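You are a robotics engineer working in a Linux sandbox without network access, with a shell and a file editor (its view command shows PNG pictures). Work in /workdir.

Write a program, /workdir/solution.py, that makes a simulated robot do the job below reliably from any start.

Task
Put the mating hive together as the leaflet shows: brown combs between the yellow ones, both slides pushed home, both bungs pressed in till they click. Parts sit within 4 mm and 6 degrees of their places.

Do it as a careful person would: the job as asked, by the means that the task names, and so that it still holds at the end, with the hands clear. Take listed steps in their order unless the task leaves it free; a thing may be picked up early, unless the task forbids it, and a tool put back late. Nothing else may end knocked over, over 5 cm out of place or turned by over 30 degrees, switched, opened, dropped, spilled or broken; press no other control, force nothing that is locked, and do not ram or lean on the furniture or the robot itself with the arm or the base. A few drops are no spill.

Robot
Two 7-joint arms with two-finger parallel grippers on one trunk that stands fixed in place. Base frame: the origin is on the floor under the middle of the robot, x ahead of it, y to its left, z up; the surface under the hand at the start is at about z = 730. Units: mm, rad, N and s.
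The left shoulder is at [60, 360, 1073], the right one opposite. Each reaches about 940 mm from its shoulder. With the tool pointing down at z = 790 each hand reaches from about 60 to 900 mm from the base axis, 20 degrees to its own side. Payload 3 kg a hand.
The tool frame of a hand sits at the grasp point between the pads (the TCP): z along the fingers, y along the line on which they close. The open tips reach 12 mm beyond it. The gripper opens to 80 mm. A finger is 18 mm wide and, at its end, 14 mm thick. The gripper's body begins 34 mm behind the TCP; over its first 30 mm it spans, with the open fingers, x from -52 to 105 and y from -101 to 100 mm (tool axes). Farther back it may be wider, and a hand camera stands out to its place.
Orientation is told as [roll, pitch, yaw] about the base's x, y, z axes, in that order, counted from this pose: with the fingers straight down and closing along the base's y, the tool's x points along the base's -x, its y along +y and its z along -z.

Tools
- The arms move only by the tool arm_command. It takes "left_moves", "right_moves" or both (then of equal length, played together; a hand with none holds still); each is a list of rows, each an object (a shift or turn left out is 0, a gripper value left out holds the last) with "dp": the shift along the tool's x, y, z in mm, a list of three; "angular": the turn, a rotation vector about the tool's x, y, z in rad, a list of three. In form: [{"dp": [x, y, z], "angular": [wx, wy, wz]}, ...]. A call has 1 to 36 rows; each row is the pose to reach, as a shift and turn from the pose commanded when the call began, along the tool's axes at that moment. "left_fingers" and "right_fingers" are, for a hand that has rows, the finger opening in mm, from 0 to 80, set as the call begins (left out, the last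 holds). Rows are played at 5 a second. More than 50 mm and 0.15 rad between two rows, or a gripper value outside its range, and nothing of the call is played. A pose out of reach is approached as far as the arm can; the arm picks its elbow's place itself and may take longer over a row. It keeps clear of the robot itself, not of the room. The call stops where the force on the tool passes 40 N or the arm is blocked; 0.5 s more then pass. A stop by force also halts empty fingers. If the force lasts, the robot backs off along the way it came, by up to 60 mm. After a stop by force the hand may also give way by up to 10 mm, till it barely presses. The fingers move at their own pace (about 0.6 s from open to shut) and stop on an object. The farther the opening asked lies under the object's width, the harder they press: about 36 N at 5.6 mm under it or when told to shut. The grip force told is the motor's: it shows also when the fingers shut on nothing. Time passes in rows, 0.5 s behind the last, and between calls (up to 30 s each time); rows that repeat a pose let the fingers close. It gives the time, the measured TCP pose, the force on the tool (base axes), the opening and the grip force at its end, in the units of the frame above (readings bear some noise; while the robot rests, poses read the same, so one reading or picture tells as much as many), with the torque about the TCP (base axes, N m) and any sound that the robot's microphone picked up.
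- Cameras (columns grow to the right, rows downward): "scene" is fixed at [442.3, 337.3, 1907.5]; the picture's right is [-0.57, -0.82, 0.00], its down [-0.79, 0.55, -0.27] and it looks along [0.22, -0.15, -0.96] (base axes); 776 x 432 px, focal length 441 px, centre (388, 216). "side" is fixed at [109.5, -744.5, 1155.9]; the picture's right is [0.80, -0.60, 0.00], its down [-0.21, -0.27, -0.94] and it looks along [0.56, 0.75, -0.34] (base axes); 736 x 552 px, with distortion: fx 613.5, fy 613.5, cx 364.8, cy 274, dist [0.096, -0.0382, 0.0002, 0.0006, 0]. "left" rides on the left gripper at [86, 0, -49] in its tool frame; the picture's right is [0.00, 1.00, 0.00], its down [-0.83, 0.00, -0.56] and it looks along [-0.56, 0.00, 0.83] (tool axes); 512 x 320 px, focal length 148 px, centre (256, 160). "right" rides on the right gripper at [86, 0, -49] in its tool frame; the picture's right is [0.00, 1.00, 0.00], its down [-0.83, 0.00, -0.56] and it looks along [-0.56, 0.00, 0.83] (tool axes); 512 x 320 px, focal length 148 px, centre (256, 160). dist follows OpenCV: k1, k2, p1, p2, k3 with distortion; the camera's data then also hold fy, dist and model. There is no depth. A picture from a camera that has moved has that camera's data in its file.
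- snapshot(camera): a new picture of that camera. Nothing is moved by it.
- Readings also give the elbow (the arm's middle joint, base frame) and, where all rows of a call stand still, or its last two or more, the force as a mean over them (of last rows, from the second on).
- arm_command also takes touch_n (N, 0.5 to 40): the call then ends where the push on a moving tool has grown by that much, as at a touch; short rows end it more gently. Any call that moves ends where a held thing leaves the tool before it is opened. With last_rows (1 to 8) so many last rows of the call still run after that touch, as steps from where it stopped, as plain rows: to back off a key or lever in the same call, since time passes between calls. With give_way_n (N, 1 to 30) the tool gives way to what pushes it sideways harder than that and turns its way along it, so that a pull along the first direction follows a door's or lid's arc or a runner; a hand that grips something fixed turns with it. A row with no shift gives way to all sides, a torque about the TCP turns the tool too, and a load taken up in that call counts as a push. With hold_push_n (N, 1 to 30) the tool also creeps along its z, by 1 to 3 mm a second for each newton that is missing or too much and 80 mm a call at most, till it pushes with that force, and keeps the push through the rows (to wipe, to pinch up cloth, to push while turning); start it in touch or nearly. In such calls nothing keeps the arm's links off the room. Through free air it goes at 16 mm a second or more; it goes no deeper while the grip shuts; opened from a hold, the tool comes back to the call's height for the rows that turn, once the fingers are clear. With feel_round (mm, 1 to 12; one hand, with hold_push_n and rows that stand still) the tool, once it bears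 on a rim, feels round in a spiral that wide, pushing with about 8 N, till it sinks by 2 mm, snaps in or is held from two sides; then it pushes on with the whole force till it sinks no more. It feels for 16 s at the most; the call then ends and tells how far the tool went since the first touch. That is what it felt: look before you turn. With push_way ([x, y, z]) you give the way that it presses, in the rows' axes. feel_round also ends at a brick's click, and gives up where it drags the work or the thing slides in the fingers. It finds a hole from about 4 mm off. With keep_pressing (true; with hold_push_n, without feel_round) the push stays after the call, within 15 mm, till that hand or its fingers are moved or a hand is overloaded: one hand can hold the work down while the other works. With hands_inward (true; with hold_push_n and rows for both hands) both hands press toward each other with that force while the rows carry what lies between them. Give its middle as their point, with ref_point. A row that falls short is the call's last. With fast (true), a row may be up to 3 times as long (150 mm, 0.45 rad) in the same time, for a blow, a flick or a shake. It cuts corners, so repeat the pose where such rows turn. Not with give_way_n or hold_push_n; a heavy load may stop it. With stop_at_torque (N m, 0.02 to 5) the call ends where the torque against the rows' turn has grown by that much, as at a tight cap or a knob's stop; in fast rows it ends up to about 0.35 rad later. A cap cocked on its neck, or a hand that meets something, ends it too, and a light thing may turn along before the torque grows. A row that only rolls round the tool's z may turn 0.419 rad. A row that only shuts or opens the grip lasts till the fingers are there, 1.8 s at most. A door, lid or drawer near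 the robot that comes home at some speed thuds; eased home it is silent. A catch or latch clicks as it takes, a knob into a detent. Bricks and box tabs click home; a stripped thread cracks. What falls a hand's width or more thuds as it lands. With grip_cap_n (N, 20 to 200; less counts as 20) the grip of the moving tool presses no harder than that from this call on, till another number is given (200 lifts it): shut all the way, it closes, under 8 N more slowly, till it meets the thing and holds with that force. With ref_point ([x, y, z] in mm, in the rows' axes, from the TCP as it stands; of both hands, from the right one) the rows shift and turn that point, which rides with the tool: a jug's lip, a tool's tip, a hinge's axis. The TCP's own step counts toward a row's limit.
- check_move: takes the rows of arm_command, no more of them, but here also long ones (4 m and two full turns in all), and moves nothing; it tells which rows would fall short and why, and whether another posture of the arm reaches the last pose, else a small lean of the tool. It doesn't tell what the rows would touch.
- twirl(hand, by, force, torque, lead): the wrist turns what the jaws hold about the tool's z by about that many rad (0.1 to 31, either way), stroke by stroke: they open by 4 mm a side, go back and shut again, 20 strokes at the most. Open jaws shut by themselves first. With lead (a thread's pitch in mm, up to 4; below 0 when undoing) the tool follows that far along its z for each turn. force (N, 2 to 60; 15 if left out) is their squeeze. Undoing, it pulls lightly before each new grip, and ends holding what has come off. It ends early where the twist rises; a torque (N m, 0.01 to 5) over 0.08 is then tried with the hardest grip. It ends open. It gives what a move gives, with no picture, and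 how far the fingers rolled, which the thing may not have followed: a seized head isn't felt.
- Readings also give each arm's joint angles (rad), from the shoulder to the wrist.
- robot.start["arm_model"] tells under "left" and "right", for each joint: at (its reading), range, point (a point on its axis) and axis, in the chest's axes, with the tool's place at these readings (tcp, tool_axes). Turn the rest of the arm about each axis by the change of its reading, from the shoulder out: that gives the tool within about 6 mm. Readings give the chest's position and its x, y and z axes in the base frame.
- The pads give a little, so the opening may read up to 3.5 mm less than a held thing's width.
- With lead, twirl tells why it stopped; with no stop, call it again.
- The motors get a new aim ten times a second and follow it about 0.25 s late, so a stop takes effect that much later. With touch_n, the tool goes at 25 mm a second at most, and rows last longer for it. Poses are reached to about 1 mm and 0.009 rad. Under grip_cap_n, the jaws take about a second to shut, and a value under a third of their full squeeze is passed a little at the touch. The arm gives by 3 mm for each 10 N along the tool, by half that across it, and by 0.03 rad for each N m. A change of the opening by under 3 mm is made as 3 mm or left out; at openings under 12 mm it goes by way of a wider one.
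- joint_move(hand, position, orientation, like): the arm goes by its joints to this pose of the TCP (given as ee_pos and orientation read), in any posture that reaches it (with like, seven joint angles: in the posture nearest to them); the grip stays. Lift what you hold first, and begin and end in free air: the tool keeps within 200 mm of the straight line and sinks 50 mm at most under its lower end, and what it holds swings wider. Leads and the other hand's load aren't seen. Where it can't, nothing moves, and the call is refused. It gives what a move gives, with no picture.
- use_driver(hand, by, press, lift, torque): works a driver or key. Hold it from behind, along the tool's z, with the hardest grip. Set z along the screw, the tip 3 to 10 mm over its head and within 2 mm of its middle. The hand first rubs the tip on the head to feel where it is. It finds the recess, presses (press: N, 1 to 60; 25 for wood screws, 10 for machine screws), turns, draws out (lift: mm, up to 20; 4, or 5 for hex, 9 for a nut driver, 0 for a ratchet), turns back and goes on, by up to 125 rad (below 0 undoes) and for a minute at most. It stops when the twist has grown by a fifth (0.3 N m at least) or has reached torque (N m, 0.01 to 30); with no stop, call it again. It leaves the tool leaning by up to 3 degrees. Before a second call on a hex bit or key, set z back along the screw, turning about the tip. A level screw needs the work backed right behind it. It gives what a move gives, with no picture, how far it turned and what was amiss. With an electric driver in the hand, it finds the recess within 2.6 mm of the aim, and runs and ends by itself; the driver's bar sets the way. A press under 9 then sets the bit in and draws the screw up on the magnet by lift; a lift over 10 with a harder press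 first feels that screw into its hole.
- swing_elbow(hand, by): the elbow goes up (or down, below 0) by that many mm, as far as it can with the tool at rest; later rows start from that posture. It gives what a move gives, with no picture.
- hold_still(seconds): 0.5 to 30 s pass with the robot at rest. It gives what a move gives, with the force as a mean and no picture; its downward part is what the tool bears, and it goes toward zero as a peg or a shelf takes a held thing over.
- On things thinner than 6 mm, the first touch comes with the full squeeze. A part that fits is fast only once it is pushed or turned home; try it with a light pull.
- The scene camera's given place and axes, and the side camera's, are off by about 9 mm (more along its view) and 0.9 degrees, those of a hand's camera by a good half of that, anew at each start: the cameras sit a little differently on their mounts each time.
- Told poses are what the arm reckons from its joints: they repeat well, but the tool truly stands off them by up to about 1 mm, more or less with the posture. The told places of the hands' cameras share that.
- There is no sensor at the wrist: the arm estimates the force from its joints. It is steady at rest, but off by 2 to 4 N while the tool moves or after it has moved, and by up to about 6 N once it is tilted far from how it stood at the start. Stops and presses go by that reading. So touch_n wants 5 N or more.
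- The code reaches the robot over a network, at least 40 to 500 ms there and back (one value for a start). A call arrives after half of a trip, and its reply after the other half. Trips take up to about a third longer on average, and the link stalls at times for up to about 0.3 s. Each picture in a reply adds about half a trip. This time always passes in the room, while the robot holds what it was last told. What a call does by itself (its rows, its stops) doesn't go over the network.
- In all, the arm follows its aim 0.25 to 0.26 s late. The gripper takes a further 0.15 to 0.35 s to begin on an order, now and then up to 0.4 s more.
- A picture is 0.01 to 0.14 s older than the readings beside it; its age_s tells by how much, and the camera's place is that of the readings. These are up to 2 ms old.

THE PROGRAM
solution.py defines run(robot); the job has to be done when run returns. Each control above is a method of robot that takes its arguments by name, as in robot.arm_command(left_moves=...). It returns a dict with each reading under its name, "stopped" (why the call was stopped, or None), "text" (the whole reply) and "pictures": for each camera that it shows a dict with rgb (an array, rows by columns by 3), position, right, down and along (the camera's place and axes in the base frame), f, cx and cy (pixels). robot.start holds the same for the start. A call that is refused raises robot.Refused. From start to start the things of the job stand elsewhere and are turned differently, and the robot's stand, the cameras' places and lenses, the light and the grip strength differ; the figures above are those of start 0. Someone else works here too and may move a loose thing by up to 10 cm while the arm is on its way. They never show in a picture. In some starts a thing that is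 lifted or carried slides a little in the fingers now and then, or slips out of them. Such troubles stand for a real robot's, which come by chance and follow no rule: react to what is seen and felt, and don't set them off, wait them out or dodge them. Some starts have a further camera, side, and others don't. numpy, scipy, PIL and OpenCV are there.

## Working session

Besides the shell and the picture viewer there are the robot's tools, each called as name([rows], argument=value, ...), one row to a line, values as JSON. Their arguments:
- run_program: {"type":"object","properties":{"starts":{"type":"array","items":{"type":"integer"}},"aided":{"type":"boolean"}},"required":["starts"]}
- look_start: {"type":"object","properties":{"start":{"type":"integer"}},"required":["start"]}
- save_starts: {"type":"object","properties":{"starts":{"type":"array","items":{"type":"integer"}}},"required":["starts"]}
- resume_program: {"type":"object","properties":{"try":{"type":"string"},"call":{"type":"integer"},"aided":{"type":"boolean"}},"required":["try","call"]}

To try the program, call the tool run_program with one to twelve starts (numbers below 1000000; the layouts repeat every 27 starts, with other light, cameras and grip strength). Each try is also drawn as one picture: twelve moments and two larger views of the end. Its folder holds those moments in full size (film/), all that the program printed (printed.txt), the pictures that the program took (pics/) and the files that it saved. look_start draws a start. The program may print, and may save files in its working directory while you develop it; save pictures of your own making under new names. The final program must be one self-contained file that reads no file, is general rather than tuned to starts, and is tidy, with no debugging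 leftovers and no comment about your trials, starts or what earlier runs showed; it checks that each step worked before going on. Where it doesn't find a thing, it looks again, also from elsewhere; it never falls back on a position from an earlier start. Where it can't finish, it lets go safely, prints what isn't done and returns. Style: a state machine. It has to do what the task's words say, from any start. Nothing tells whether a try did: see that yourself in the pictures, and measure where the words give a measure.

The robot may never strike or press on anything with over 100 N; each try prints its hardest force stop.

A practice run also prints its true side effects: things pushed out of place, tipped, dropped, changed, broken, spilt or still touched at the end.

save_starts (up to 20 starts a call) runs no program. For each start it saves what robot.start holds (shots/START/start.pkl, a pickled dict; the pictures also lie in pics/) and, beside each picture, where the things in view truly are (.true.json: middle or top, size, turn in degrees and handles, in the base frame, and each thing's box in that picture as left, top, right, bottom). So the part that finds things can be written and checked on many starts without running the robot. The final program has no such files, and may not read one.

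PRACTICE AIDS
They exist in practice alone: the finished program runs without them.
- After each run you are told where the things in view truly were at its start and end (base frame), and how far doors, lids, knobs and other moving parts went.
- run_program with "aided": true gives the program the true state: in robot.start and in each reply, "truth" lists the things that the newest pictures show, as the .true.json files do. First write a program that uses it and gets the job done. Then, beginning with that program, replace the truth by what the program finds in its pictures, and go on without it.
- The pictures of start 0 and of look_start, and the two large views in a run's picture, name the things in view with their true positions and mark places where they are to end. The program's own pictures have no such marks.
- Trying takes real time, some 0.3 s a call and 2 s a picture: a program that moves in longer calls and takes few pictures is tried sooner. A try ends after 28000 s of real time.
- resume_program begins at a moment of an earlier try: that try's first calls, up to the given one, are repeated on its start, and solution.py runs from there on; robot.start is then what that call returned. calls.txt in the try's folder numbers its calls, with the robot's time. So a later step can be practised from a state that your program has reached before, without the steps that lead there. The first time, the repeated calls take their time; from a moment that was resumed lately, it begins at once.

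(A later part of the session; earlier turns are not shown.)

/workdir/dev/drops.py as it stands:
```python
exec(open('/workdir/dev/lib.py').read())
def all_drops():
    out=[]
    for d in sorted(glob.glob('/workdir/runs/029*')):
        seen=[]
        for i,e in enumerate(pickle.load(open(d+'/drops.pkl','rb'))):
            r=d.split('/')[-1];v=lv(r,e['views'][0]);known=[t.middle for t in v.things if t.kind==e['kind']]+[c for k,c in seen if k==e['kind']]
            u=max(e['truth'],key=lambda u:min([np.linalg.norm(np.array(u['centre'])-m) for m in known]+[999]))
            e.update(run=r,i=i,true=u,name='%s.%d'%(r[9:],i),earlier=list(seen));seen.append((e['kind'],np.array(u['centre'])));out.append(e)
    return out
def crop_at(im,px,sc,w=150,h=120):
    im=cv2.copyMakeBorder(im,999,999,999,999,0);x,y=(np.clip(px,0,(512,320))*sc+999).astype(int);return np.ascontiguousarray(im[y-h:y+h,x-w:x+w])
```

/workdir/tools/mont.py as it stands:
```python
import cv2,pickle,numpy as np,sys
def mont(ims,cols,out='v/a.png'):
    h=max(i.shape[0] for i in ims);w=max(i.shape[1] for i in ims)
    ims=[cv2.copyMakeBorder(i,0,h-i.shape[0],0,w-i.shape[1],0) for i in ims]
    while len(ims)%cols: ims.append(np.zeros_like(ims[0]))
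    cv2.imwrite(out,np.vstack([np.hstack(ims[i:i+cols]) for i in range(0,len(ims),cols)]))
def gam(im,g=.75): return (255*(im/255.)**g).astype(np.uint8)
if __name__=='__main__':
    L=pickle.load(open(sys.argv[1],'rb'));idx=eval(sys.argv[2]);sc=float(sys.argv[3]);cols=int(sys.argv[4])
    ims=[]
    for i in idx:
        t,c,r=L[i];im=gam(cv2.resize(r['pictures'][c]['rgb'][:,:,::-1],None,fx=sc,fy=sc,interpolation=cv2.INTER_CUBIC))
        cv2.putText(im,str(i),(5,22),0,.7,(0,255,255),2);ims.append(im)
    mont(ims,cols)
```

```bash
cd /workdir; sed -n 380,740p src/f_plan.py
```

```text
                return Push(self.thing, hand, inverse(place.host.pose) @ seat @ poke)
        return None

    def find(self, places):
        """The next move that brings the thing toward one of these places, or None."""
        if self.thing.kind in DRAWS:
            return self.direct(places) or self.relay(places) or Slider(self.thing, self.things).draw_in(places)
        return self.direct(places) or self.relay(places) or self.recover(self.pose, self.stages(places))

    def stages(self, places):
        """For a fallen thing, lists of places: from those of each, one grip takes it to those of the one before."""
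        stages = [places]
        if self.thing.kind in RESCUES:
            rescuer = Planner(self.thing, self.things, True)
            stages.append([place for rest in itertools.islice(self.rests(places), 36) for place in rescuer.arrivals(rest)])
            while self.thing.kind == "grid" and len(stages) < 4:
                stages.append(list(rescuer.rests(stages[-1])))
        return stages

    def recover(self, pose, stages):
        """A transfer by one of the further grips from that pose to as early a stage as can be, or None."""
        if len(stages) < 2 or not stages[1]:
            return None
        rescuer = Planner(self.thing, self.things, True, pose)
        if self.thing.kind == "grid":
            return next(filter(None, map(rescuer.direct, stages)), None)
        return rescuer.direct(stages[1]) or rescuer.relay(stages[1])

    def free_up(self, places):
        """A transfer that takes a fallen part, lying as it does, to where there is room to set it up again, or None."""
        if self.thing.kind not in RESCUES or self.thing.kind == "grid":
            return None
        rescuer, stages = Planner(self.thing, self.things, True), self.stages(places)
        rescuer.attitudes = [frame([0, 0, 0], laid_flat(self.thing, self.pose)[:3, :3])]
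        spots = itertools.islice(itertools.chain.from_iterable(rescuer.spots()), 0, 720 * any(rescuer.beginnings()), 5)
        moves = filter(None, (rescuer.direct([place]) for place in spots))
        return next((move for move in itertools.islice(moves, 25) if self.recover(move.place.at(), stages)), None)

    def salvage(self, places):
        return self.find(places) or self.free_up(places)

    def slide(self, places):
        return Slider(self.thing, self.things).fetch(places)

    def make_room(self, places, attempt):
        """A move that takes a loose neighbour out of the way of that attempt, or None."""
        gaps = {other: gap(self.thing.shape, self.pose, other.shape, other.pose, 200) for other in self.others
                if other.kind in PARTS and not (other.host and other.host.kind in ("body", "crown"))}
        nearer = []
        for other in [other for other in sorted(gaps, key=gaps.get) if gaps[other] < 200][:4]:
            mover, rest = Slider(other, self.things), without(self.things, other, *nearer)
            if not attempt(Planner(self.thing, rest), places):
                nearer.append(other)
                continue
            for move, pose in itertools.islice(mover.evasions(self.thing), 4):
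                if attempt(Planner(self.thing, rest + mover.copies(pose)), places):
                    return move
        return None


class Lanes:
    """The ways on which an outline can be slid among other things, over a grid of stands: x, y and yaw."""

    def __init__(self, here, outline, others, *axes):
        grid = np.stack(np.meshgrid(*axes, indexing="ij"), -1)
        self.here, self.nodes, self.room = here, grid.reshape(-1, 3), self._room(grid, outline, others)
        toll = 1 + (np.maximum(24 - self.room, 0) / 6) ** 3 + np.maximum(self.nodes[:, 0] - 890, 0) / 15
        index, links = np.arange(len(self.nodes)).reshape(grid.shape[:3]), []
        for step in list(itertools.product((-1, 0, 1), repeat=3))[:13]:
            a, b = index.ravel(), np.roll(index, step, (0, 1, 2)).ravel()
            near = (abs(self.nodes[a, :2] - self.nodes[b, :2]) <= 10.1).all(1) & (abs(step[2]) < len(axes[2]))
            links.append(np.c_[a, b, np.linalg.norm(step) * (toll[a] + toll[b]) / 2][near])
        a, b, length = np.vstack(links).T
        start = np.argmin(np.hypot(*(self.nodes[:, :2] - here[:2]).T) + abs(wrap(self.nodes[:, 2] - here[2])))
        graph = csr_matrix((length, (a.astype(int), b.astype(int))), shape=(len(toll), len(toll)))
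        self.cost, self.previous = dijkstra(graph, False, start, return_predecessors=True)

    @staticmethod
    def _room(grid, outline, others):
        """For each stand, the distance between the outline and the nearest other thing."""
        def cells(points):
            return np.clip((points[..., :2] - (400, -800)) / 2, 0, 799).round().astype(np.int32)

        free = np.ones((800, 800), np.uint8)
        for thing in others:
            cv2.fillConvexPoly(free, cv2.convexHull(cells(apply(thing.pose, thing.shape.corners))), 0)
        distance = 2 * (cv2.distanceTransform(free, cv2.DIST_L2, 5) - cv2.distanceTransform(1 - free, cv2.DIST_L2, 5))
        room = np.zeros(grid.shape[:3])
        for k, yaw in enumerate(grid[0, 0, :, 2]):
            where = cells(grid[:, :, k, None, :2] + apply(turn("z", yaw), outline)[:, :2])
            room[:, :, k] = distance[where[..., 1], where[..., 0]].min(-1)
        return room.ravel()

    def trail(self, node):
        """The nodes from the start to that one."""
        nodes = [node]
        while self.previous[nodes[-1]] >= 0:
            nodes.append(self.previous[nodes[-1]])
        return nodes[::-1]

    def path(self, node):
        stands = np.vstack([self.here, self.nodes[self.trail(node)[1:] or [node]]])
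        stands[:, 2] = np.unwrap(stands[:, 2], period=360)
        for _ in range(3):
            stands[1:-1] = (stands[:-2] + stands[1:-1] + stands[2:]) / 3
        return [on_table(*stand) for stand in stands]


def towed(thing, point, way):
    """The poses through which a thing slides when that point of it is moved along the way; a heavy one swings round."""
    poses, count = [thing.pose], int(np.linalg.norm(way) / 18) + 1
    for k in range(count):
        pivot = point + way * k / count
        arm = (pivot - apply(poses[-1], thing.shape.middle)) * [1, 1, 0] * (thing.kind == "roof")
        angle = np.cross(arm, way / count)[2] / (arm @ arm + 0.6 * thing.shape.radius ** 2)
        poses.append(shift(*way / count) @ about(pivot, turn("z", np.degrees(angle))) @ poses[-1])
    return poses


class Slider(Planner):
    """Finds ways to press on a thing that can't be gripped where it lies, and to slide it to where it can."""

    def top(self, offset):
        """The point on top of the thing, over that offset from its middle."""
        sky = apply(self.pose, self.thing.shape.middle + offset) + 300 * UP
        return sky - self.thing.shape.cast(apply(inverse(self.pose), sky), -self.pose[2:3, :3])[0][0] * UP

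    def is_free(self, poses, margin):
        """Whether the thing keeps that margin on the way, or gets no nearer to those that it is close to."""
        for other in self.others:
            gaps = [gap(self.thing.shape, pose, other.shape, other.pose, margin) for pose in poses]
            if min(gaps) < gaps[0] - 1.5:
                return False
        return True

    def press(self, point, way):
        """The easiest way to go that way with shut fingertips on that point, or None."""
        presses = [pinch(*point + 10 * UP, yaw, tilt) for yaw in range(0, 360, 15) for tilt in (0, 12, -12, 24, -24, 36, -36, 45)]
        rated = [(effort(hand, press, shift(z=HOVER) @ press, shift(*way) @ press) + 1 + press[2, 2], hand, press)
                 for hand in HANDS for press in presses]
        for cost, hand, press in sorted(rated, key=lambda option: option[0])[:90]:
            tools = (shift(*way * share - 10 * UP) @ press for share in np.linspace(0, 1, int(np.linalg.norm(way) / 18) + 2))
            if (cost < 1.5 and shaft_clear(hand, press, 0, self.others + self.members)
                    and all(hand_clear(hand, tool, 0, self.others) for tool in tools)):
                return Pull(self.thing, hand, point, press, way)
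        return None

    def draw_in(self, places):
        """A slide that brings the roof or the crown board within reach of a grip, else as near as it can, or None."""
        ways = [(length / 20 + cost, self.top([x, y, 0]), apply(turn("z", heading), [length, 0, 0]))
                for x, y, cost in DRAWS[self.thing.kind] for heading in range(105, 256, 25) for length in range(20, 161, 20)]
        nearest, best = self.thing.middle[0] - 25, None
        for _, point, way in sorted(ways, key=lambda way: way[0]) if any(self.endings(places)) and not self.thing.host else ():
            *_, end = poses = towed(self.thing, point, way)
            pull = shape_clear(self.thing.shape, end, self.others, 12) and self.is_free(poses, 12) and self.press(point, way)
            if pull and all(Planner(self.thing, self.things, pose=shift(x=x) @ end).direct(places) for x in (0, 15)):
                return pull
            if pull and end[0, 3] < nearest:
                nearest, best = end[0, 3], pull
        return best

    def evasions(self, part):
        """Moves that take the thing away from a part, each with the pose in which it leaves the thing."""
        thing, slides = self.thing, []
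        if move := self.direct([place for group in self.spots() for place in group[::2]
                                if np.linalg.norm(place.at()[:3, 3] - part.middle) > 130 + thing.shape.radius][:120]):
            yield move, move.place.at()
        for (x, y, cost), heading, length in itertools.product(DRAWS.get(thing.kind, ()), range(0, 360, 30), (50, 90, 140)):
            point, way = self.top([x, y, 0]), apply(turn("z", heading), [length, 0, 0])
            poses = towed(thing, point, way)
            outline = apply(poses[-1], thing.shape.corners)
            if outline[:, 0].min() > self.edge and (abs(poses[-1][:2, 3]) < np.maximum(abs(self.pose[:2, 3]), (900, 520))).all():
                slides.append((cost - gap(thing.shape, poses[-1], part.shape, part.pose, 150) / 15, point, way, poses))
        for _, point, way, poses in sorted(slides, key=lambda slide: slide[0])[:150]:
            if pull := self.is_free(poses, 12) and self.press(point, way):
                yield pull, poses[-1]

    def can_raise(self, pose, stages):
        """Whether the part can be dealt with from that pose.  For a bung it is enough that it can be gripped there."""
        if self.thing.kind == "bung":
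            return len(list(itertools.islice(Planner(self.thing, self.things, True, pose).beginnings(), 6))) == 6
        return self.recover(pose, stages)

    def fetch(self, places):
        """The first leg of a slide that brings a fallen part to where it can be set up again, or None."""
        thing, stages = self.thing, self.stages(places)
        point = self.top([0, 0, 41 * (thing.kind in FRAMES)])  # A frame is pressed on its top bar.
        if thing.host or not (stages[1:] and stages[1] and TABLE < point[2] < TABLE + 75):
            return None
        here, flat = thing.middle * [1, 1, 0], laid_flat(thing, self.pose)
        lanes = Lanes(here, apply(flat, thing.shape.edge_points) - here, self.others,
                      self.edge + 24 + np.arange(0, 400, 10), np.arange(-600, 601, 10), [0])
        row, column = (lanes.nodes[:, :2] - lanes.nodes[0, :2]).round().T
        spaced = (row % 30 == 0) & (column % 30 == 0) & (lanes.room > 10) & (np.linalg.norm(lanes.nodes - here, axis=1) > 15)
        goals = [node for node in np.argsort(lanes.cost) if spaced[node]
                 and (np.minimum(np.maximum.accumulate(rooms := lanes.room[lanes.trail(node)]), 3) < rooms + 2).all()]
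        inland = [node for node in goals if row[node] > 30 and thing.kind != "grid"]
        on_edge = [node for node in goals if row[node] == 0 and thing.kind not in TIPS]
        for goal in inland[:8] + on_edge[:10] + inland[8:80:4]:
            if all(self.can_raise(shift(*lanes.nodes[goal] - here + (x, 0, 0)) @ flat, stages) for x in (0, 4)):
                ways = [pose[:3, 3] * [1, 1, 0] - here for pose in lanes.path(goal)[:1:-1]]
                behind = 8 * (thing.kind == "bung")  # Pressed in its middle, it would rear up.
                legs = (self.press(point - behind * unit(way), way) for way in ways[::2]
                        if self.is_free(towed(thing, point, way), 4))
                if pull := next(filter(None, legs), None):
                    return pull
        return None


def route(hand, start, end, opening, things, load=None):
    """A path up from start, across and down to end that is clear, for a load (in the tool's frame) too."""
    def free(tool):
        sagged = load and shift(z=-SAG) @ tool @ load.pose
        return ((load is None or shape_clear(load.shape, sagged, things, 8) and bench_clear(load.shape, sagged, 5))
                and Posture(hand, tool).stretch < FULL_STRETCH + 2 and hand_clear(hand, tool, opening, things, 8))

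    level = max(start[2, 3], end[2, 3])
    for rise in range(0, 260, 20):
        ends = [within_reach(hand, shift(z=level + rise - pose[2, 3]) @ pose) for pose in (start, end)]
        line = [ends[0]] + sweep(hand, *ends)
        for bulge in (0, 45, 90)[:1 + 2 * (len(line) > 6)]:
            path = [shift(x=-bulge * np.sin(np.pi * k / (len(line) - 1))) @ tool for k, tool in enumerate(line)]
            if all(free(path[k]) for k in np.argsort(np.arange(len(path)) * 0.618 % 1)):
                return path + [end]
    return None


def awkwardness(x, y, yaw, step):
    """How badly the body stands for that step.  The slides need room in front of it, the rest wants it near."""
    depth = x - (815 if step.kind in ("floor", "gate") else 730)
    return (depth / 45) ** 2 + ((y + 15) / 60) ** 2 + (wrap(yaw + 90) / 20) ** 2


class Stands(Lanes):
    """Where on the bench the body can be slid to, and by which way."""

    def __init__(self, body, things):
        self.body, self.planner = body, Planner(body, things)
        outline = np.vstack([apply(member.pose, member.shape.edge_points[::3]) for member in self.planner.copies(np.eye(4))])
        outline = outline[(outline[:, 2] < 20) & ((abs(outline[:, :2]) > (135, 68)).any(1))]
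        super().__init__(np.r_[body.pose[:2, 3], yaw_of(body.pose)], outline, self.planner.others,
                         np.arange(700, 1001, 10), np.arange(-260, 201, 10), np.arange(-180, 180, 5))
        self.allowed = (self.room > 9) & (self.cost > 0) & (abs(self.nodes[:, 2] + 90) <= 20) & any(self.planner.beginnings())

    def carries(self, part):
        """Whether a part has fallen onto the body."""
        return part not in self.planner.members and (abs(apply(inverse(self.body.pose), part.middle)[:2]) < (136, 69)).all()

    def suits(self, node, step, part, direct):
        """Whether the step can be done with the body there, or a little off that stand."""
        for slack in ((3, 0, 0), (-3, 3, 0), (-3, -3, 0)):
            copies = self.planner.copies(on_table(*self.nodes[node] + slack))
            things = self.planner.others + copies
            if any(copy.kind == "floor" and not Planner(copy, things).push(leaflet()[0].places(copies[0])[0]) for copy in copies):
                return False
            mover, places = Planner(part, things), step.places(next(copy for copy in copies if copy.kind == step.host))
            if part not in self.planner.members and not (mover.direct(places) if direct else mover.find(places)):
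                return False
        return True

    def better(self, step, part, gain=-np.inf):
        """The first drag toward a stand that suits the step and is by that gain less awkward, or None."""
        rating = awkwardness(*self.nodes.T, step)
        goals = np.flatnonzero(self.allowed & (rating < awkwardness(*self.here, step) - gain) & (not self.carries(part)))
        goals = goals[np.argsort((rating + self.cost / 40 + np.maximum(20 - self.room, 0) / 10)[goals])]
        goal = next(itertools.chain((node for node in goals[:900] if self.suits(node, step, part, True)),
                                    (node for node in goals[:900:23] if self.suits(node, step, part, False))), None)
        return None if goal is None else self._drag(self.path(goal))

    def aside(self, step, part):
        """The first drag toward a stand that leaves a fallen part more room and still serves the step, or None."""
        distance, present = (np.hypot(*(stands[..., :2] - part.middle[:2]).T) for stands in (self.nodes, self.here))
        goals = np.flatnonzero(self.allowed & (distance > present + 40) & (present < 300) & (not self.carries(part)))
        for goal in goals[np.argsort((self.cost / 8 - distance)[goals])][:1500:15]:
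            copies = self.planner.copies(on_table(*self.nodes[goal]))
            places = step.places(next(copy for copy in copies if copy.kind == step.host))
            if any(Planner(part, self.planner.others + copies).endings(places[:4])) and (drag := self._drag(self.path(goal))):
                return drag
        return None

    def _drag(self, path):
        """The grip that takes the body farthest along the path."""
        planner, rated = self.planner, []
        for _, hand, grip in planner.takes(path[0]):
            strains = list(itertools.takewhile(lambda strain: strain < 1.3, (effort(hand, pose @ grip.pose) for pose in path)))
            if len(strains) > 1:
                count = len(strains)
                rated.append((grip.cost + max(strains) - count - 3 * (count == len(path)), count, hand, grip))
        for _, count, hand, grip in sorted(rated, key=lambda option: option[0]):
            if (planner.can_take(hand, grip, path[0]) and planner.can_take(hand, grip, path[count - 1])
                    and all(hand_clear(hand, pose @ grip.pose, grip.width, planner.others, 5) for pose in path[:count:2])):
                return Transfer(self.body, hand, grip, Place(None, path[count - 1]), path[1:count])
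        return None


# ---------------------------------------------------------------- the leaflet

class Step:
    """One part's place in the hive, and how far the work on it has come."""

    def __init__(self, name, kind, seat, way, *catches, host="body", outward=UP):
        self.name, self.kind, self.seat, self.way, self.catches = name, kind, seat, way, catches
        self.host, self.outward = host, outward
        self.thing, self.done, self.clicked = None, False, False
        self.plans = self.pushes = self.setbacks = 0

    def places(self, host):
        turns = {"floor": (0,), "gate": (0,), "bung": range(0, 360, 30)}.get(self.kind, (0, 180))
        return [Place(host, self.seat @ turn("z", angle), self.way, self.catches, self.outward) for angle in turns]

    def place(self):
        """The place that the step's part is nearest to."""
        return min(self.places(self.thing.host), key=lambda place: apart(place.at(), self.thing.pose)[1])

    def misses(self):
        """How far the part is out of its place, to the side of it, and turned from it."""
        if not (self.thing and self.thing.host and self.thing.host.kind == self.host):
            return np.inf, np.inf, np.inf
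        place, pose = self.place(), self.thing.pose
        out, aside = place.miss(pose)
        return out, np.linalg.norm(aside), lean_of(pose) if self.kind == "bung" else apart(place.at(), pose)[1]

    def claim(self, thing, host):
        """Takes a dropped part as this step's if it has fallen into the step's place."""
        misses = [(np.linalg.norm(place.miss(thing.pose)[1]), abs(place.miss(thing.pose)[0]), apart(place.at(), thing.pose)[1])
                  for place in self.places(host)]
        if thing.kind == self.kind and any(aside < 5 and out < 9 and angle < 16 for aside, out, angle in misses):
            self.thing, thing.host, thing.rests = thing, host, False
            self.done = self.seated()

    def entered(self):
        """Whether the part only wants a push."""
        out, aside, angle = self.misses()
        return self.kind in POKES and out < self.catches[-1][0] + 3 and aside < 5 and angle < 12

    def accept(self):
        """Notes the step as done.  All but the crown board is held in place more exactly than it can be measured."""
        self.done = True
        if self.kind != "crown":
            self.thing.pose = self.place().at()

    def seated(self, slack=0.0):
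        """Whether the part is in its place; a bung must have clicked, or be right down after the hardest pushes."""
        out, aside, angle = self.misses()
        if self.kind == "bung":
            return (self.clicked or self.pushes > 2 and out < 1.2) and max(abs(out), aside) < 5
        return (-4 < out - slack < (1.8 if self.kind == "floor" else 3.0) and angle < (2.2 if self.kind in FRAMES else 5.5)
                and aside - slack < {"crown": 2.2, "grid": 5.0}.get(self.kind, 3.3))


def leaflet():
    return ([Step("floor slide", "floor", shift(0, -69, 8.7), [(0, -134, 25), 134, 70, 14], (128, 119), outward=(0, -1, 0)),
             Step("entrance slide", "gate", shift(-139, 0, 16.5), [(-10, 0, 66), 62, 0], (53, 47)),
             Step("queen grid", "grid", shift(GROOVE, 0, 17), [120, 0], (94, 87)),
             Step("feeder", "feeder", shift(95.5, 0, 17), [120, 0], (108, 90))]
            + [Step(f"brown comb {k}", "comb", shift(NOTCHES[k], 0, 29), [108, 0], (14, 2)) for k in (2, 1, 3)]
            + [Step("yellow frame by the grid", "foundation", shift(NOTCHES[4], 0, 29), [108, 7.5], (14, 8)),
               Step("yellow frame by the entrance", "foundation", shift(NOTCHES[0], 0, 29), [108, 11.5], (14, 12)),
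               Step("crown board", "crown", shift(0, 0, 125), [20, 0], (3, 2))]
            + [Step(f"bung {k + 1}", "bung", shift(x, 0, 0), [22, 0], (7, 5), host="crown") for k, x in enumerate(HOLES)]
            + [Step("roof", "roof", shift(0, 0, 111.5), [52, 0], (22, 17), (14, 9))])
```

View /workdir/runs/060_start325/film/10_678s.png

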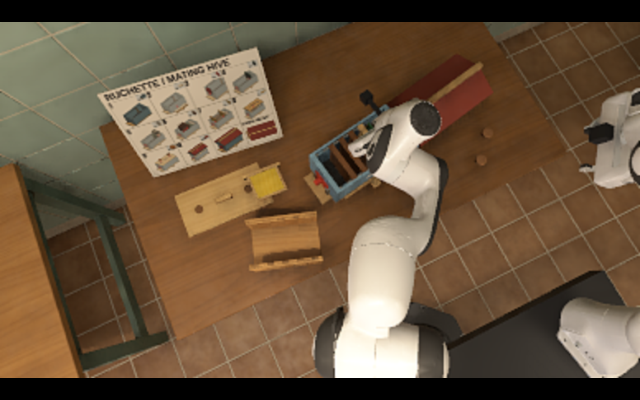

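```bash
cd /workdir; cat dev/lib.py; cat dev/tj; cat dev/t_job.py
```

```text
import sys,pickle,time,glob,json,os
sys.path.insert(0,'/workdir/tools')
for _f in sorted(glob.glob('/workdir/src/[a-y]*.py')): exec(compile(open(_f).read(),_f,'exec'))
from mont import mont,gam
def fmt(T): return '(%.1f %.1f %.1f y%.1f l%.1f)'%(*T[:3,3],yaw_of(T),lean_of(T))
KIND={'hive body':'body','floor slide':'floor','entrance slide':'gate','queen grid':'grid','syrup feeder':'feeder','foundation frame':'foundation','comb frame':'comb','crown board':'crown','hive roof':'roof','cork bung':'bung','slotted block':'block','frame rack':'rack'}
def from_truth(L):
    out=[]
    for t in L:
        if t['name'] not in KIND: continue
        k=KIND[t['name']];R=turn('z',t['yaw'])@turn('y',-t['tilt'] if k=='gate' and t['tilt']<5 else t['tilt'] if k=='grid' else 0)
        if k=='gate' and t['tilt']>5: R=turn('z',t['yaw'])@turn('y',t['tilt']*(1 if t['tilt']>80 else -1))
        out.append(Thing(k,shift(*t['centre'])@R@shift(*-SHAPES[k].middle)))
    return out
def truth(s):
    T={}
    for f in sorted(glob.glob(f'/workdir/shots/{s%27}/pics/*.true.json')):
        for t in json.load(open(f))['things']: T[(t['name'],tuple(t['centre']))]=t
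    return from_truth(T.values())
def load_views(path,keep_mounts=False):
    L=pickle.load(open(path,'rb'));m={c:np.eye(4) for c in HANDS+('scene',)};V=[]
    for e in L:
        T=e['told'];v=View(e['camera'],dict(rgb=e['rgb'],position=T[:3,3],right=T[:3,0],down=T[:3,1],along=T[:3,2],f=e['f'],cx=e['centre'][0]+.5,cy=e['centre'][1]+.5),e['mounts'] if keep_mounts else m,e['tools'],e['openings']);v.e=e;V.append(v)
    return V
def start_views(s):
    st=pickle.load(open(f'/workdir/shots/{s}/start.pkl','rb'))
    class R: start=st
    a=Arms(R)
    return [View(c,st['pictures'][c],a.mounts,{h:a.tool(h) for h in HANDS},{h:80 for h in HANDS}) for c in('left','right','scene')]
def overlay(view,groups,sc=3,crop=None):
    im=gam(cv2.resize(np.clip(view.rgb,0,255).astype('u1')[:,:,::-1],None,fx=sc,fy=sc,interpolation=cv2.INTER_CUBIC))
    allp=[]
    for g in groups:
        if g.view is not view: continue
        px=view.project(apply(view.place(g.thing),g.points))[0];w=g.pull(.8)[1]/g.trust;allp.append(px)
        for p,a in zip(px,w): cv2.circle(im,tuple(np.round(((p+.5)*sc-.5)*16).astype(int)),12,(0,255,0) if a>.4 else (255,0,255),-1,cv2.LINE_AA,4)
    if crop and allp:
        p=np.vstack(allp);a=np.maximum(p.min(0)-crop,0)*sc;b=(p.max(0)+crop)*sc;im=im[int(a[1]):int(b[1]),int(a[0]):int(b[0])]
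    return im
def draw(view,things,sc=2,crop=None):
    G=[Edges(view,t,things,2) for t in things];return overlay(view,[g for g in G if len(g.index)],sc,crop)
def thaw(L):
    th=[Thing(k,p,r) for k,p,r,_,_ in L]
    for t,e in zip(th,L): t.host=None if e[3] is None else th[e[3]];t.hand=e[4]
    return th
def rundir(r): return glob.glob('/workdir/runs/%s*'%r)[0] if not os.path.isdir('/workdir/runs/'+r) else '/workdir/runs/'+r
def lv(r,n):
    e=pickle.load(open(rundir(r)+'/views/%d.pkl'%n,'rb'));T=e['told']
    v=View(e['camera'],dict(rgb=e['rgb'],position=T[:3,3],right=T[:3,0],down=T[:3,1],along=T[:3,2],f=e['f'],cx=e['centre'][0]+.5,cy=e['centre'][1]+.5),e['mounts'],e['tools'],e['openings']);v.e=e;v.things=thaw(e['things']);v.n=n;return v
def job_at(r,n):
    S=pickle.load(open(rundir(r)+'/state/%d.pkl'%n,'rb'));J=Job.__new__(Job);J.bench=Bench();th=J.bench.things=thaw(S['things']);J.steps=leaflet()
    for s,(i,done),c in zip(J.steps,S['steps'],S['clicked']):s.thing=None if i is None else th[i];s.done=done;s.clicked=c
    class A: reply=dict(clock=0)
    J.arms=A;J.step=J.next_step();return J
Planner.edge=511.
#!/bin/bash
cd /workdir; export OMP_NUM_THREADS=1; (timeout ${3:-560} python dev/t_job.py 0 $1 "$2" >/tmp/h0 2>&1 & timeout ${3:-560} python dev/t_job.py 1 $1 "$2" >/tmp/h1 2>&1; wait); sort -n /tmp/h0 /tmp/h1
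# offline chains through Job.plan.  python dev/t_job.py PART MODE ARG
import sys;_a=sys.argv[:]
exec(open('/workdir/dev/drops.py').read())
import re
np.set_printoptions(precision=0,suppress=True,linewidth=200)
def chain(J):
    out=[];st=J.step
    for _ in range(12):
        try: state=J.plan()
        except Trouble: return out+['NONE']
        m=J.move;t=m.thing
        if isinstance(m,Pull): out.append('pull%s(%d,%d)'%(m.hand[0],*m.way[:2]));t.pose=laid_flat(t,towed(t,m.point,m.way)[-1]);t.rests=True
        elif m.track: out.append('B(%d,%d,%d)'%(*m.place.pose[:2,3],yaw_of(m.place.pose)));J.bench.relocate(t,m.place.pose)
        elif m.place.host and m.place.host.kind==st.host: return out+['DONE']
        else:
            out.append('%s%s%s l%.0f'%(t.kind[:2],m.hand[0].upper(),'c%d'%m.grip.cant if m.grip.cant else '',lean_of(m.place.at())));t.pose=m.place.at() if m.place.host else m.place.settled;t.host=m.place.host;t.rests=not t.host
    return out+['LOOP']
NAMES={'grid':'queen grid','feeder':'feeder','comb':'brown comb 1','gate':'entrance slide','foundation':'yellow frame by the grid','bung':'bung 1'}
def before(r,kind):
    c=[int(x) for x in re.findall(r'APPROACH \[%s\] #(\d+)'%NAMES[kind],open(rundir(r)+'/log.txt').read())]
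    ns=sorted(int(f.split('/')[-1][:-4]) for f in glob.glob(rundir(r)+'/state/*.pkl'));return job_at(r,max(n for n in ns if n<=c[-1]))
def flat_case(kind,n):
    runs=[d.split('/')[-1] for d in sorted(glob.glob('/workdir/runs/037*'))];rg=np.random.default_rng(n);r=runs[n%len(runs)]
    J=before(r,kind);things=J.bench.things;t=[u for u in things if u.kind==kind and not (u.host and u.host.kind=='body')][0];home=t.middle;t.host=None;t.rests=True;body=J.bench.all('body')[0]
    while True:
        p=home+(body.middle-home)*rg.uniform(0,.7)+rg.normal(size=3)*70+(25,0,0)
        t.pose=on_table(p[0],p[1],rg.uniform(0,360))@resting(kind,turn('y',rg.choice([90,-90])))
        if p[0]>550 and shape_clear(t.shape,t.pose,without(things,t),1) and (abs(apply(inverse(body.pose),t.middle)[:2])>(136,69)).any():break
    for u in J.bench.all(kind):
        if u is not t and u.host and u.host.kind=='rack': J.bench.things.remove(u)
    return J,t,r
if __name__=='__main__':
    part=int(_a[1])
    if _a[2]=='states':
        for r,n in eval(_a[3])[part::2]:
            t0=time.time();c=chain(job_at(r,n));print(r,n,'%.0fs'%(time.time()-t0),' | '.join(c),flush=True)
    else:
        for n in eval(_a[3])[part::2]:
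            J,t,r=flat_case(_a[2],n);m=t.middle;t0=time.time();c=chain(J);print(n,r[9:],t.kind,m[:2],'%.0fs'%(time.time()-t0),' | '.join(c),flush=True)
```

```bash
cd /workdir; dev/lg 060_start328 226 75 | cut -c1-220
```

```text
CHOOSE [brown comb 3] #226 420s cpu60
PLAN [yellow frame by the grid] #226 420s cpu60
   plan foundation left (647.7 426.7 748.0 y-91.6 l0.0) -> (727.7 -6.4 758.9 y-95.1 l0.0) grip [ 0.  0. 98.]  tilt 0
APPROACH [yellow frame by the grid] #226 420s cpu60
     #227 425s l 16r {fingers: 28.0} [648.8, 426.5, 915.5] F[0.9, 0.2, 1.3] op28.2  
   see v[228, 229] rack m0.63 w0.50 n545 g1.0 d[-0.3  0.2 -0. ] 0.1deg err[-0.7  0.9  0.3] yaw-91/-91 tilt0
   see v[228, 229] foundation m0.76 w0.44 n80 g1.0 d[ 1.4 -0.2  0.4] 0.7deg err[0.8 0.7 0.4] yaw-91/-92 tilt0
GRIP [yellow frame by the grid] #229 425s cpu60
     #230 427s l 6r  [650.5, 426.6, 873.6] F[-1.5, 0.5, 1.1] op28.2  
   see v[231] rack m0.61 w0.40 n514 g0.8 d[ 0.1 -0.  -0. ] 0.0deg err[-0.6  0.9  0.3] yaw-91/-91 tilt0
   see v[231] foundation m0.79 w0.53 n78 g0.7 d[ 0.4  0.1 -0.1] 0.3deg err[1.2 0.8 0.2] yaw-91/-92 tilt0
     #232 431s l 13r {touch_n: 9} [650.1, 426.5, 846.5] F[0.5, 0.1, 1.9] op28.2  
     #233 433s l 4r {fingers: 0.0} [650.1, 426.5, 846.6] F[0.3, 0.2, 1.9] op14.6  
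CARRY [yellow frame by the grid] #233 433s cpu60
     #234 435s l 8r  [650.7, 427.1, 867.8] F[-1.0, -1.1, 1.1] op14.6  
     #235 440s l 25r  [726.3, -0.3, 974.5] F[-1.5, 1.0, 1.5] op0.0 [stopped in row 24 (left hand): the held thing left the tool; the commanded pose is now the measured one] 
yellow frame by the grid: the left arm stopped: stopped in row 24 (left hand): the held thing left the tool; the commanded pose is now the measured one
RECOVER [yellow frame by the grid] #235 440s cpu60
   TRUE [(foundation, [646.0, 346.0, 794.0], -92.0, 0), (foundation, [724.0, -36.0, 868.0], 68.0, 100)]
     #237 442s l 4r {fingers: 0.0} [726.4, 0.1, 974.3] F[0.1, 0.1, 1.2] op0.0  
     #238 444s l 4r {fingers: 30.0} [726.4, 0.1, 974.3] F[0.1, 0.1, 1.2] op29.9  
SEARCH [yellow frame by the grid] #238 444s cpu60
   fallen v[241, 243, 245, 247] foundation (717.1 12.6 856.1 y-94.9 l84.4) m0.73 w0.71 p1.75 err[-1.4  0.   0.7] yaw-94/-95 tilt84 True
   miss floor out -0.0 aside 0.0 deg 0.0 True
   miss gate out -0.0 aside 0.0 deg 0.0 True
   miss grid out 0.0 aside 0.0 deg 0.0 True
   miss feeder out -0.0 aside 0.0 deg 0.0 True
   miss comb out -0.0 aside 0.0 deg 0.0 True
   miss comb out 0.0 aside 0.0 deg 0.0 True
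   miss comb out 0.0 aside 0.0 deg 0.0 True
   found foundation (717.1 12.6 856.1 y-94.9 l84.4) m0.73 w0.71 err[-1.4  0.   0.7] yaw-94/-95 tilt84
CHOOSE [yellow frame by the grid] #247 465s cpu76
PLAN [yellow frame by the grid] #247 465s cpu76
   plan foundation right (717.1 12.6 856.1 y-94.9 l84.4) -> (544.4 -360.0 779.6 y-90.0 l82.4) grip [ -8. -64.  87.]  tilt 70
APPROACH [yellow frame by the grid] #247 465s cpu83
     #248 495s r 36r {fingers: 26.0} [659.3, -78.5, 950.0] F[0.1, -0.3, 2.3] op25.8  
     #249 496s r 1r {fingers: 26.0} [659.3, -78.6, 950.2] F[0.3, -0.3, 2.2] op25.8  
   see v[250, 251] foundation m0.68 w0.57 n167 g1.2 d[ 1.   0.4 -0.9] 0.7deg err[-0.4  0.4 -0.2] yaw-96/-95 tilt84
GRIP [yellow frame by the grid] #251 496s cpu83
     #252 498s r 6r  [660.7, -79.9, 906.8] F[-0.4, -0.8, 2.2] op25.8  
   see v[253] foundation m0.71 w0.59 n119 g0.9 d[1.1 0.6 0.1] 0.5deg err[ 0.7  1.  -0.1] yaw-92/-95 tilt84
     #254 502s r 16r {touch_n: 9} [664.5, -79.2, 871.9] F[-1.1, 0.1, 1.5] op25.8  
     #255 504s r 4r {fingers: 0.0} [664.5, -79.2, 871.9] F[-1.0, 0.1, 1.3] op9.2  
CARRY [yellow frame by the grid] #255 504s cpu83
     #256 506s r 8r  [665.1, -79.5, 893.3] F[-0.2, -0.4, 0.1] op9.2  
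     #257 513s r 32r  [622.3, -352.7, 872.4] F[0.2, 0.8, 1.0] op9.2  
INSERT [yellow frame by the grid] #257 513s cpu83
   see v[258, 259] foundation(held) m0.65 w0.49 n106 g0.8 d[ 8.1 -0.1 11.5] 15.7deg err[ -1.2 -10.8   1. ] yaw-91/-90 tilt82
     #260 517s r 6r {touch_n: 10} [622.5, -356.6, 860.8] F[0.8, -0.5, 0.4] op8.8  
     #261 519s r 10r {touch_n: 7} [622.8, -356.6, 859.0] F[0.8, 0.2, 0.8] op8.8 [stopped in row 6 (right hand): TOUCH] 
RELEASE [yellow frame by the grid] #261 519s cpu85
     #262 521s r 4r {fingers: 26.0} [622.8, -356.7, 859.0] F[1.0, 0.3, 1.1] op25.8  
     #263 523s r 8r  [621.3, -340.5, 915.8] F[1.7, 0.2, 0.3] op25.8  
CHECK [yellow frame by the grid] #263 523s cpu85
   see v[264, 265] foundation m0.43 w0.39 n107 g1.2 d[ 0.  0. -0.] 0.0deg err[-3.  42.  47.7] yaw-90/165 tilt90
yellow frame by the grid: the foundation isnt where it was
RECOVER [yellow frame by the grid] #265 523s cpu85
   TRUE [(foundation, [646.0, 346.0, 794.0], -92.0, 0), (foundation, [593.0, -402.0, 738.0], 165.0, 90)]
     #267 526s r 9r  [619.1, -324.3, 997.5] F[0.0, 0.4, 0.1] op25.8  
SEARCH [yellow frame by the grid] #267 526s cpu85
   fallen v[271, 273, 275, 277] foundation (547.0 -396.4 737.4 y13.7 l89.4) m0.73 w0.63 p1.85 err[-0.4 -0.4 -0.1] yaw13/165 tilt90 True
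   miss floor out -0.0 aside 0.0 deg 0.0 True
   miss gate out -0.0 aside 0.0 deg 0.0 True
   miss grid out 0.0 aside 0.0 deg 0.0 True
   miss feeder out -0.0 aside 0.0 deg 0.0 True
   miss comb out -0.0 aside 0.0 deg 0.0 True
   miss comb out 0.0 aside 0.0 deg 0.0 True
   miss comb out 0.0 aside 0.0 deg 0.0 True
   found foundation (547.0 -396.4 737.4 y13.7 l89.4) m0.73 w0.63 err[-0.4 -0.4 -0.1] yaw13/165 tilt90
CHOOSE [yellow frame by the grid] #277 546s cpu99
PLAN [yellow frame by the grid] #277 546s cpu99
   plan foundation right (547.0 -396.4 737.4 y13.7 l89.4) -> (544.4 -360.0 779.6 y-90.0 l82.4) grip [ -8. -64.  87.]  tilt 70
APPROACH [yellow frame by the grid] #277 546s cpu106
     #278 571s r 24r {fingers: 26.0} [624.6, -474.2, 822.1] F[0.0, 0.4, 1.3] op25.8  
   see v[279, 280] foundation m0.76 w0.58 n133 g1.1 d[-0.   3.  -0.9] 1.0deg err[-0.4  2.6 -1.1] yaw150/165 tilt90
```

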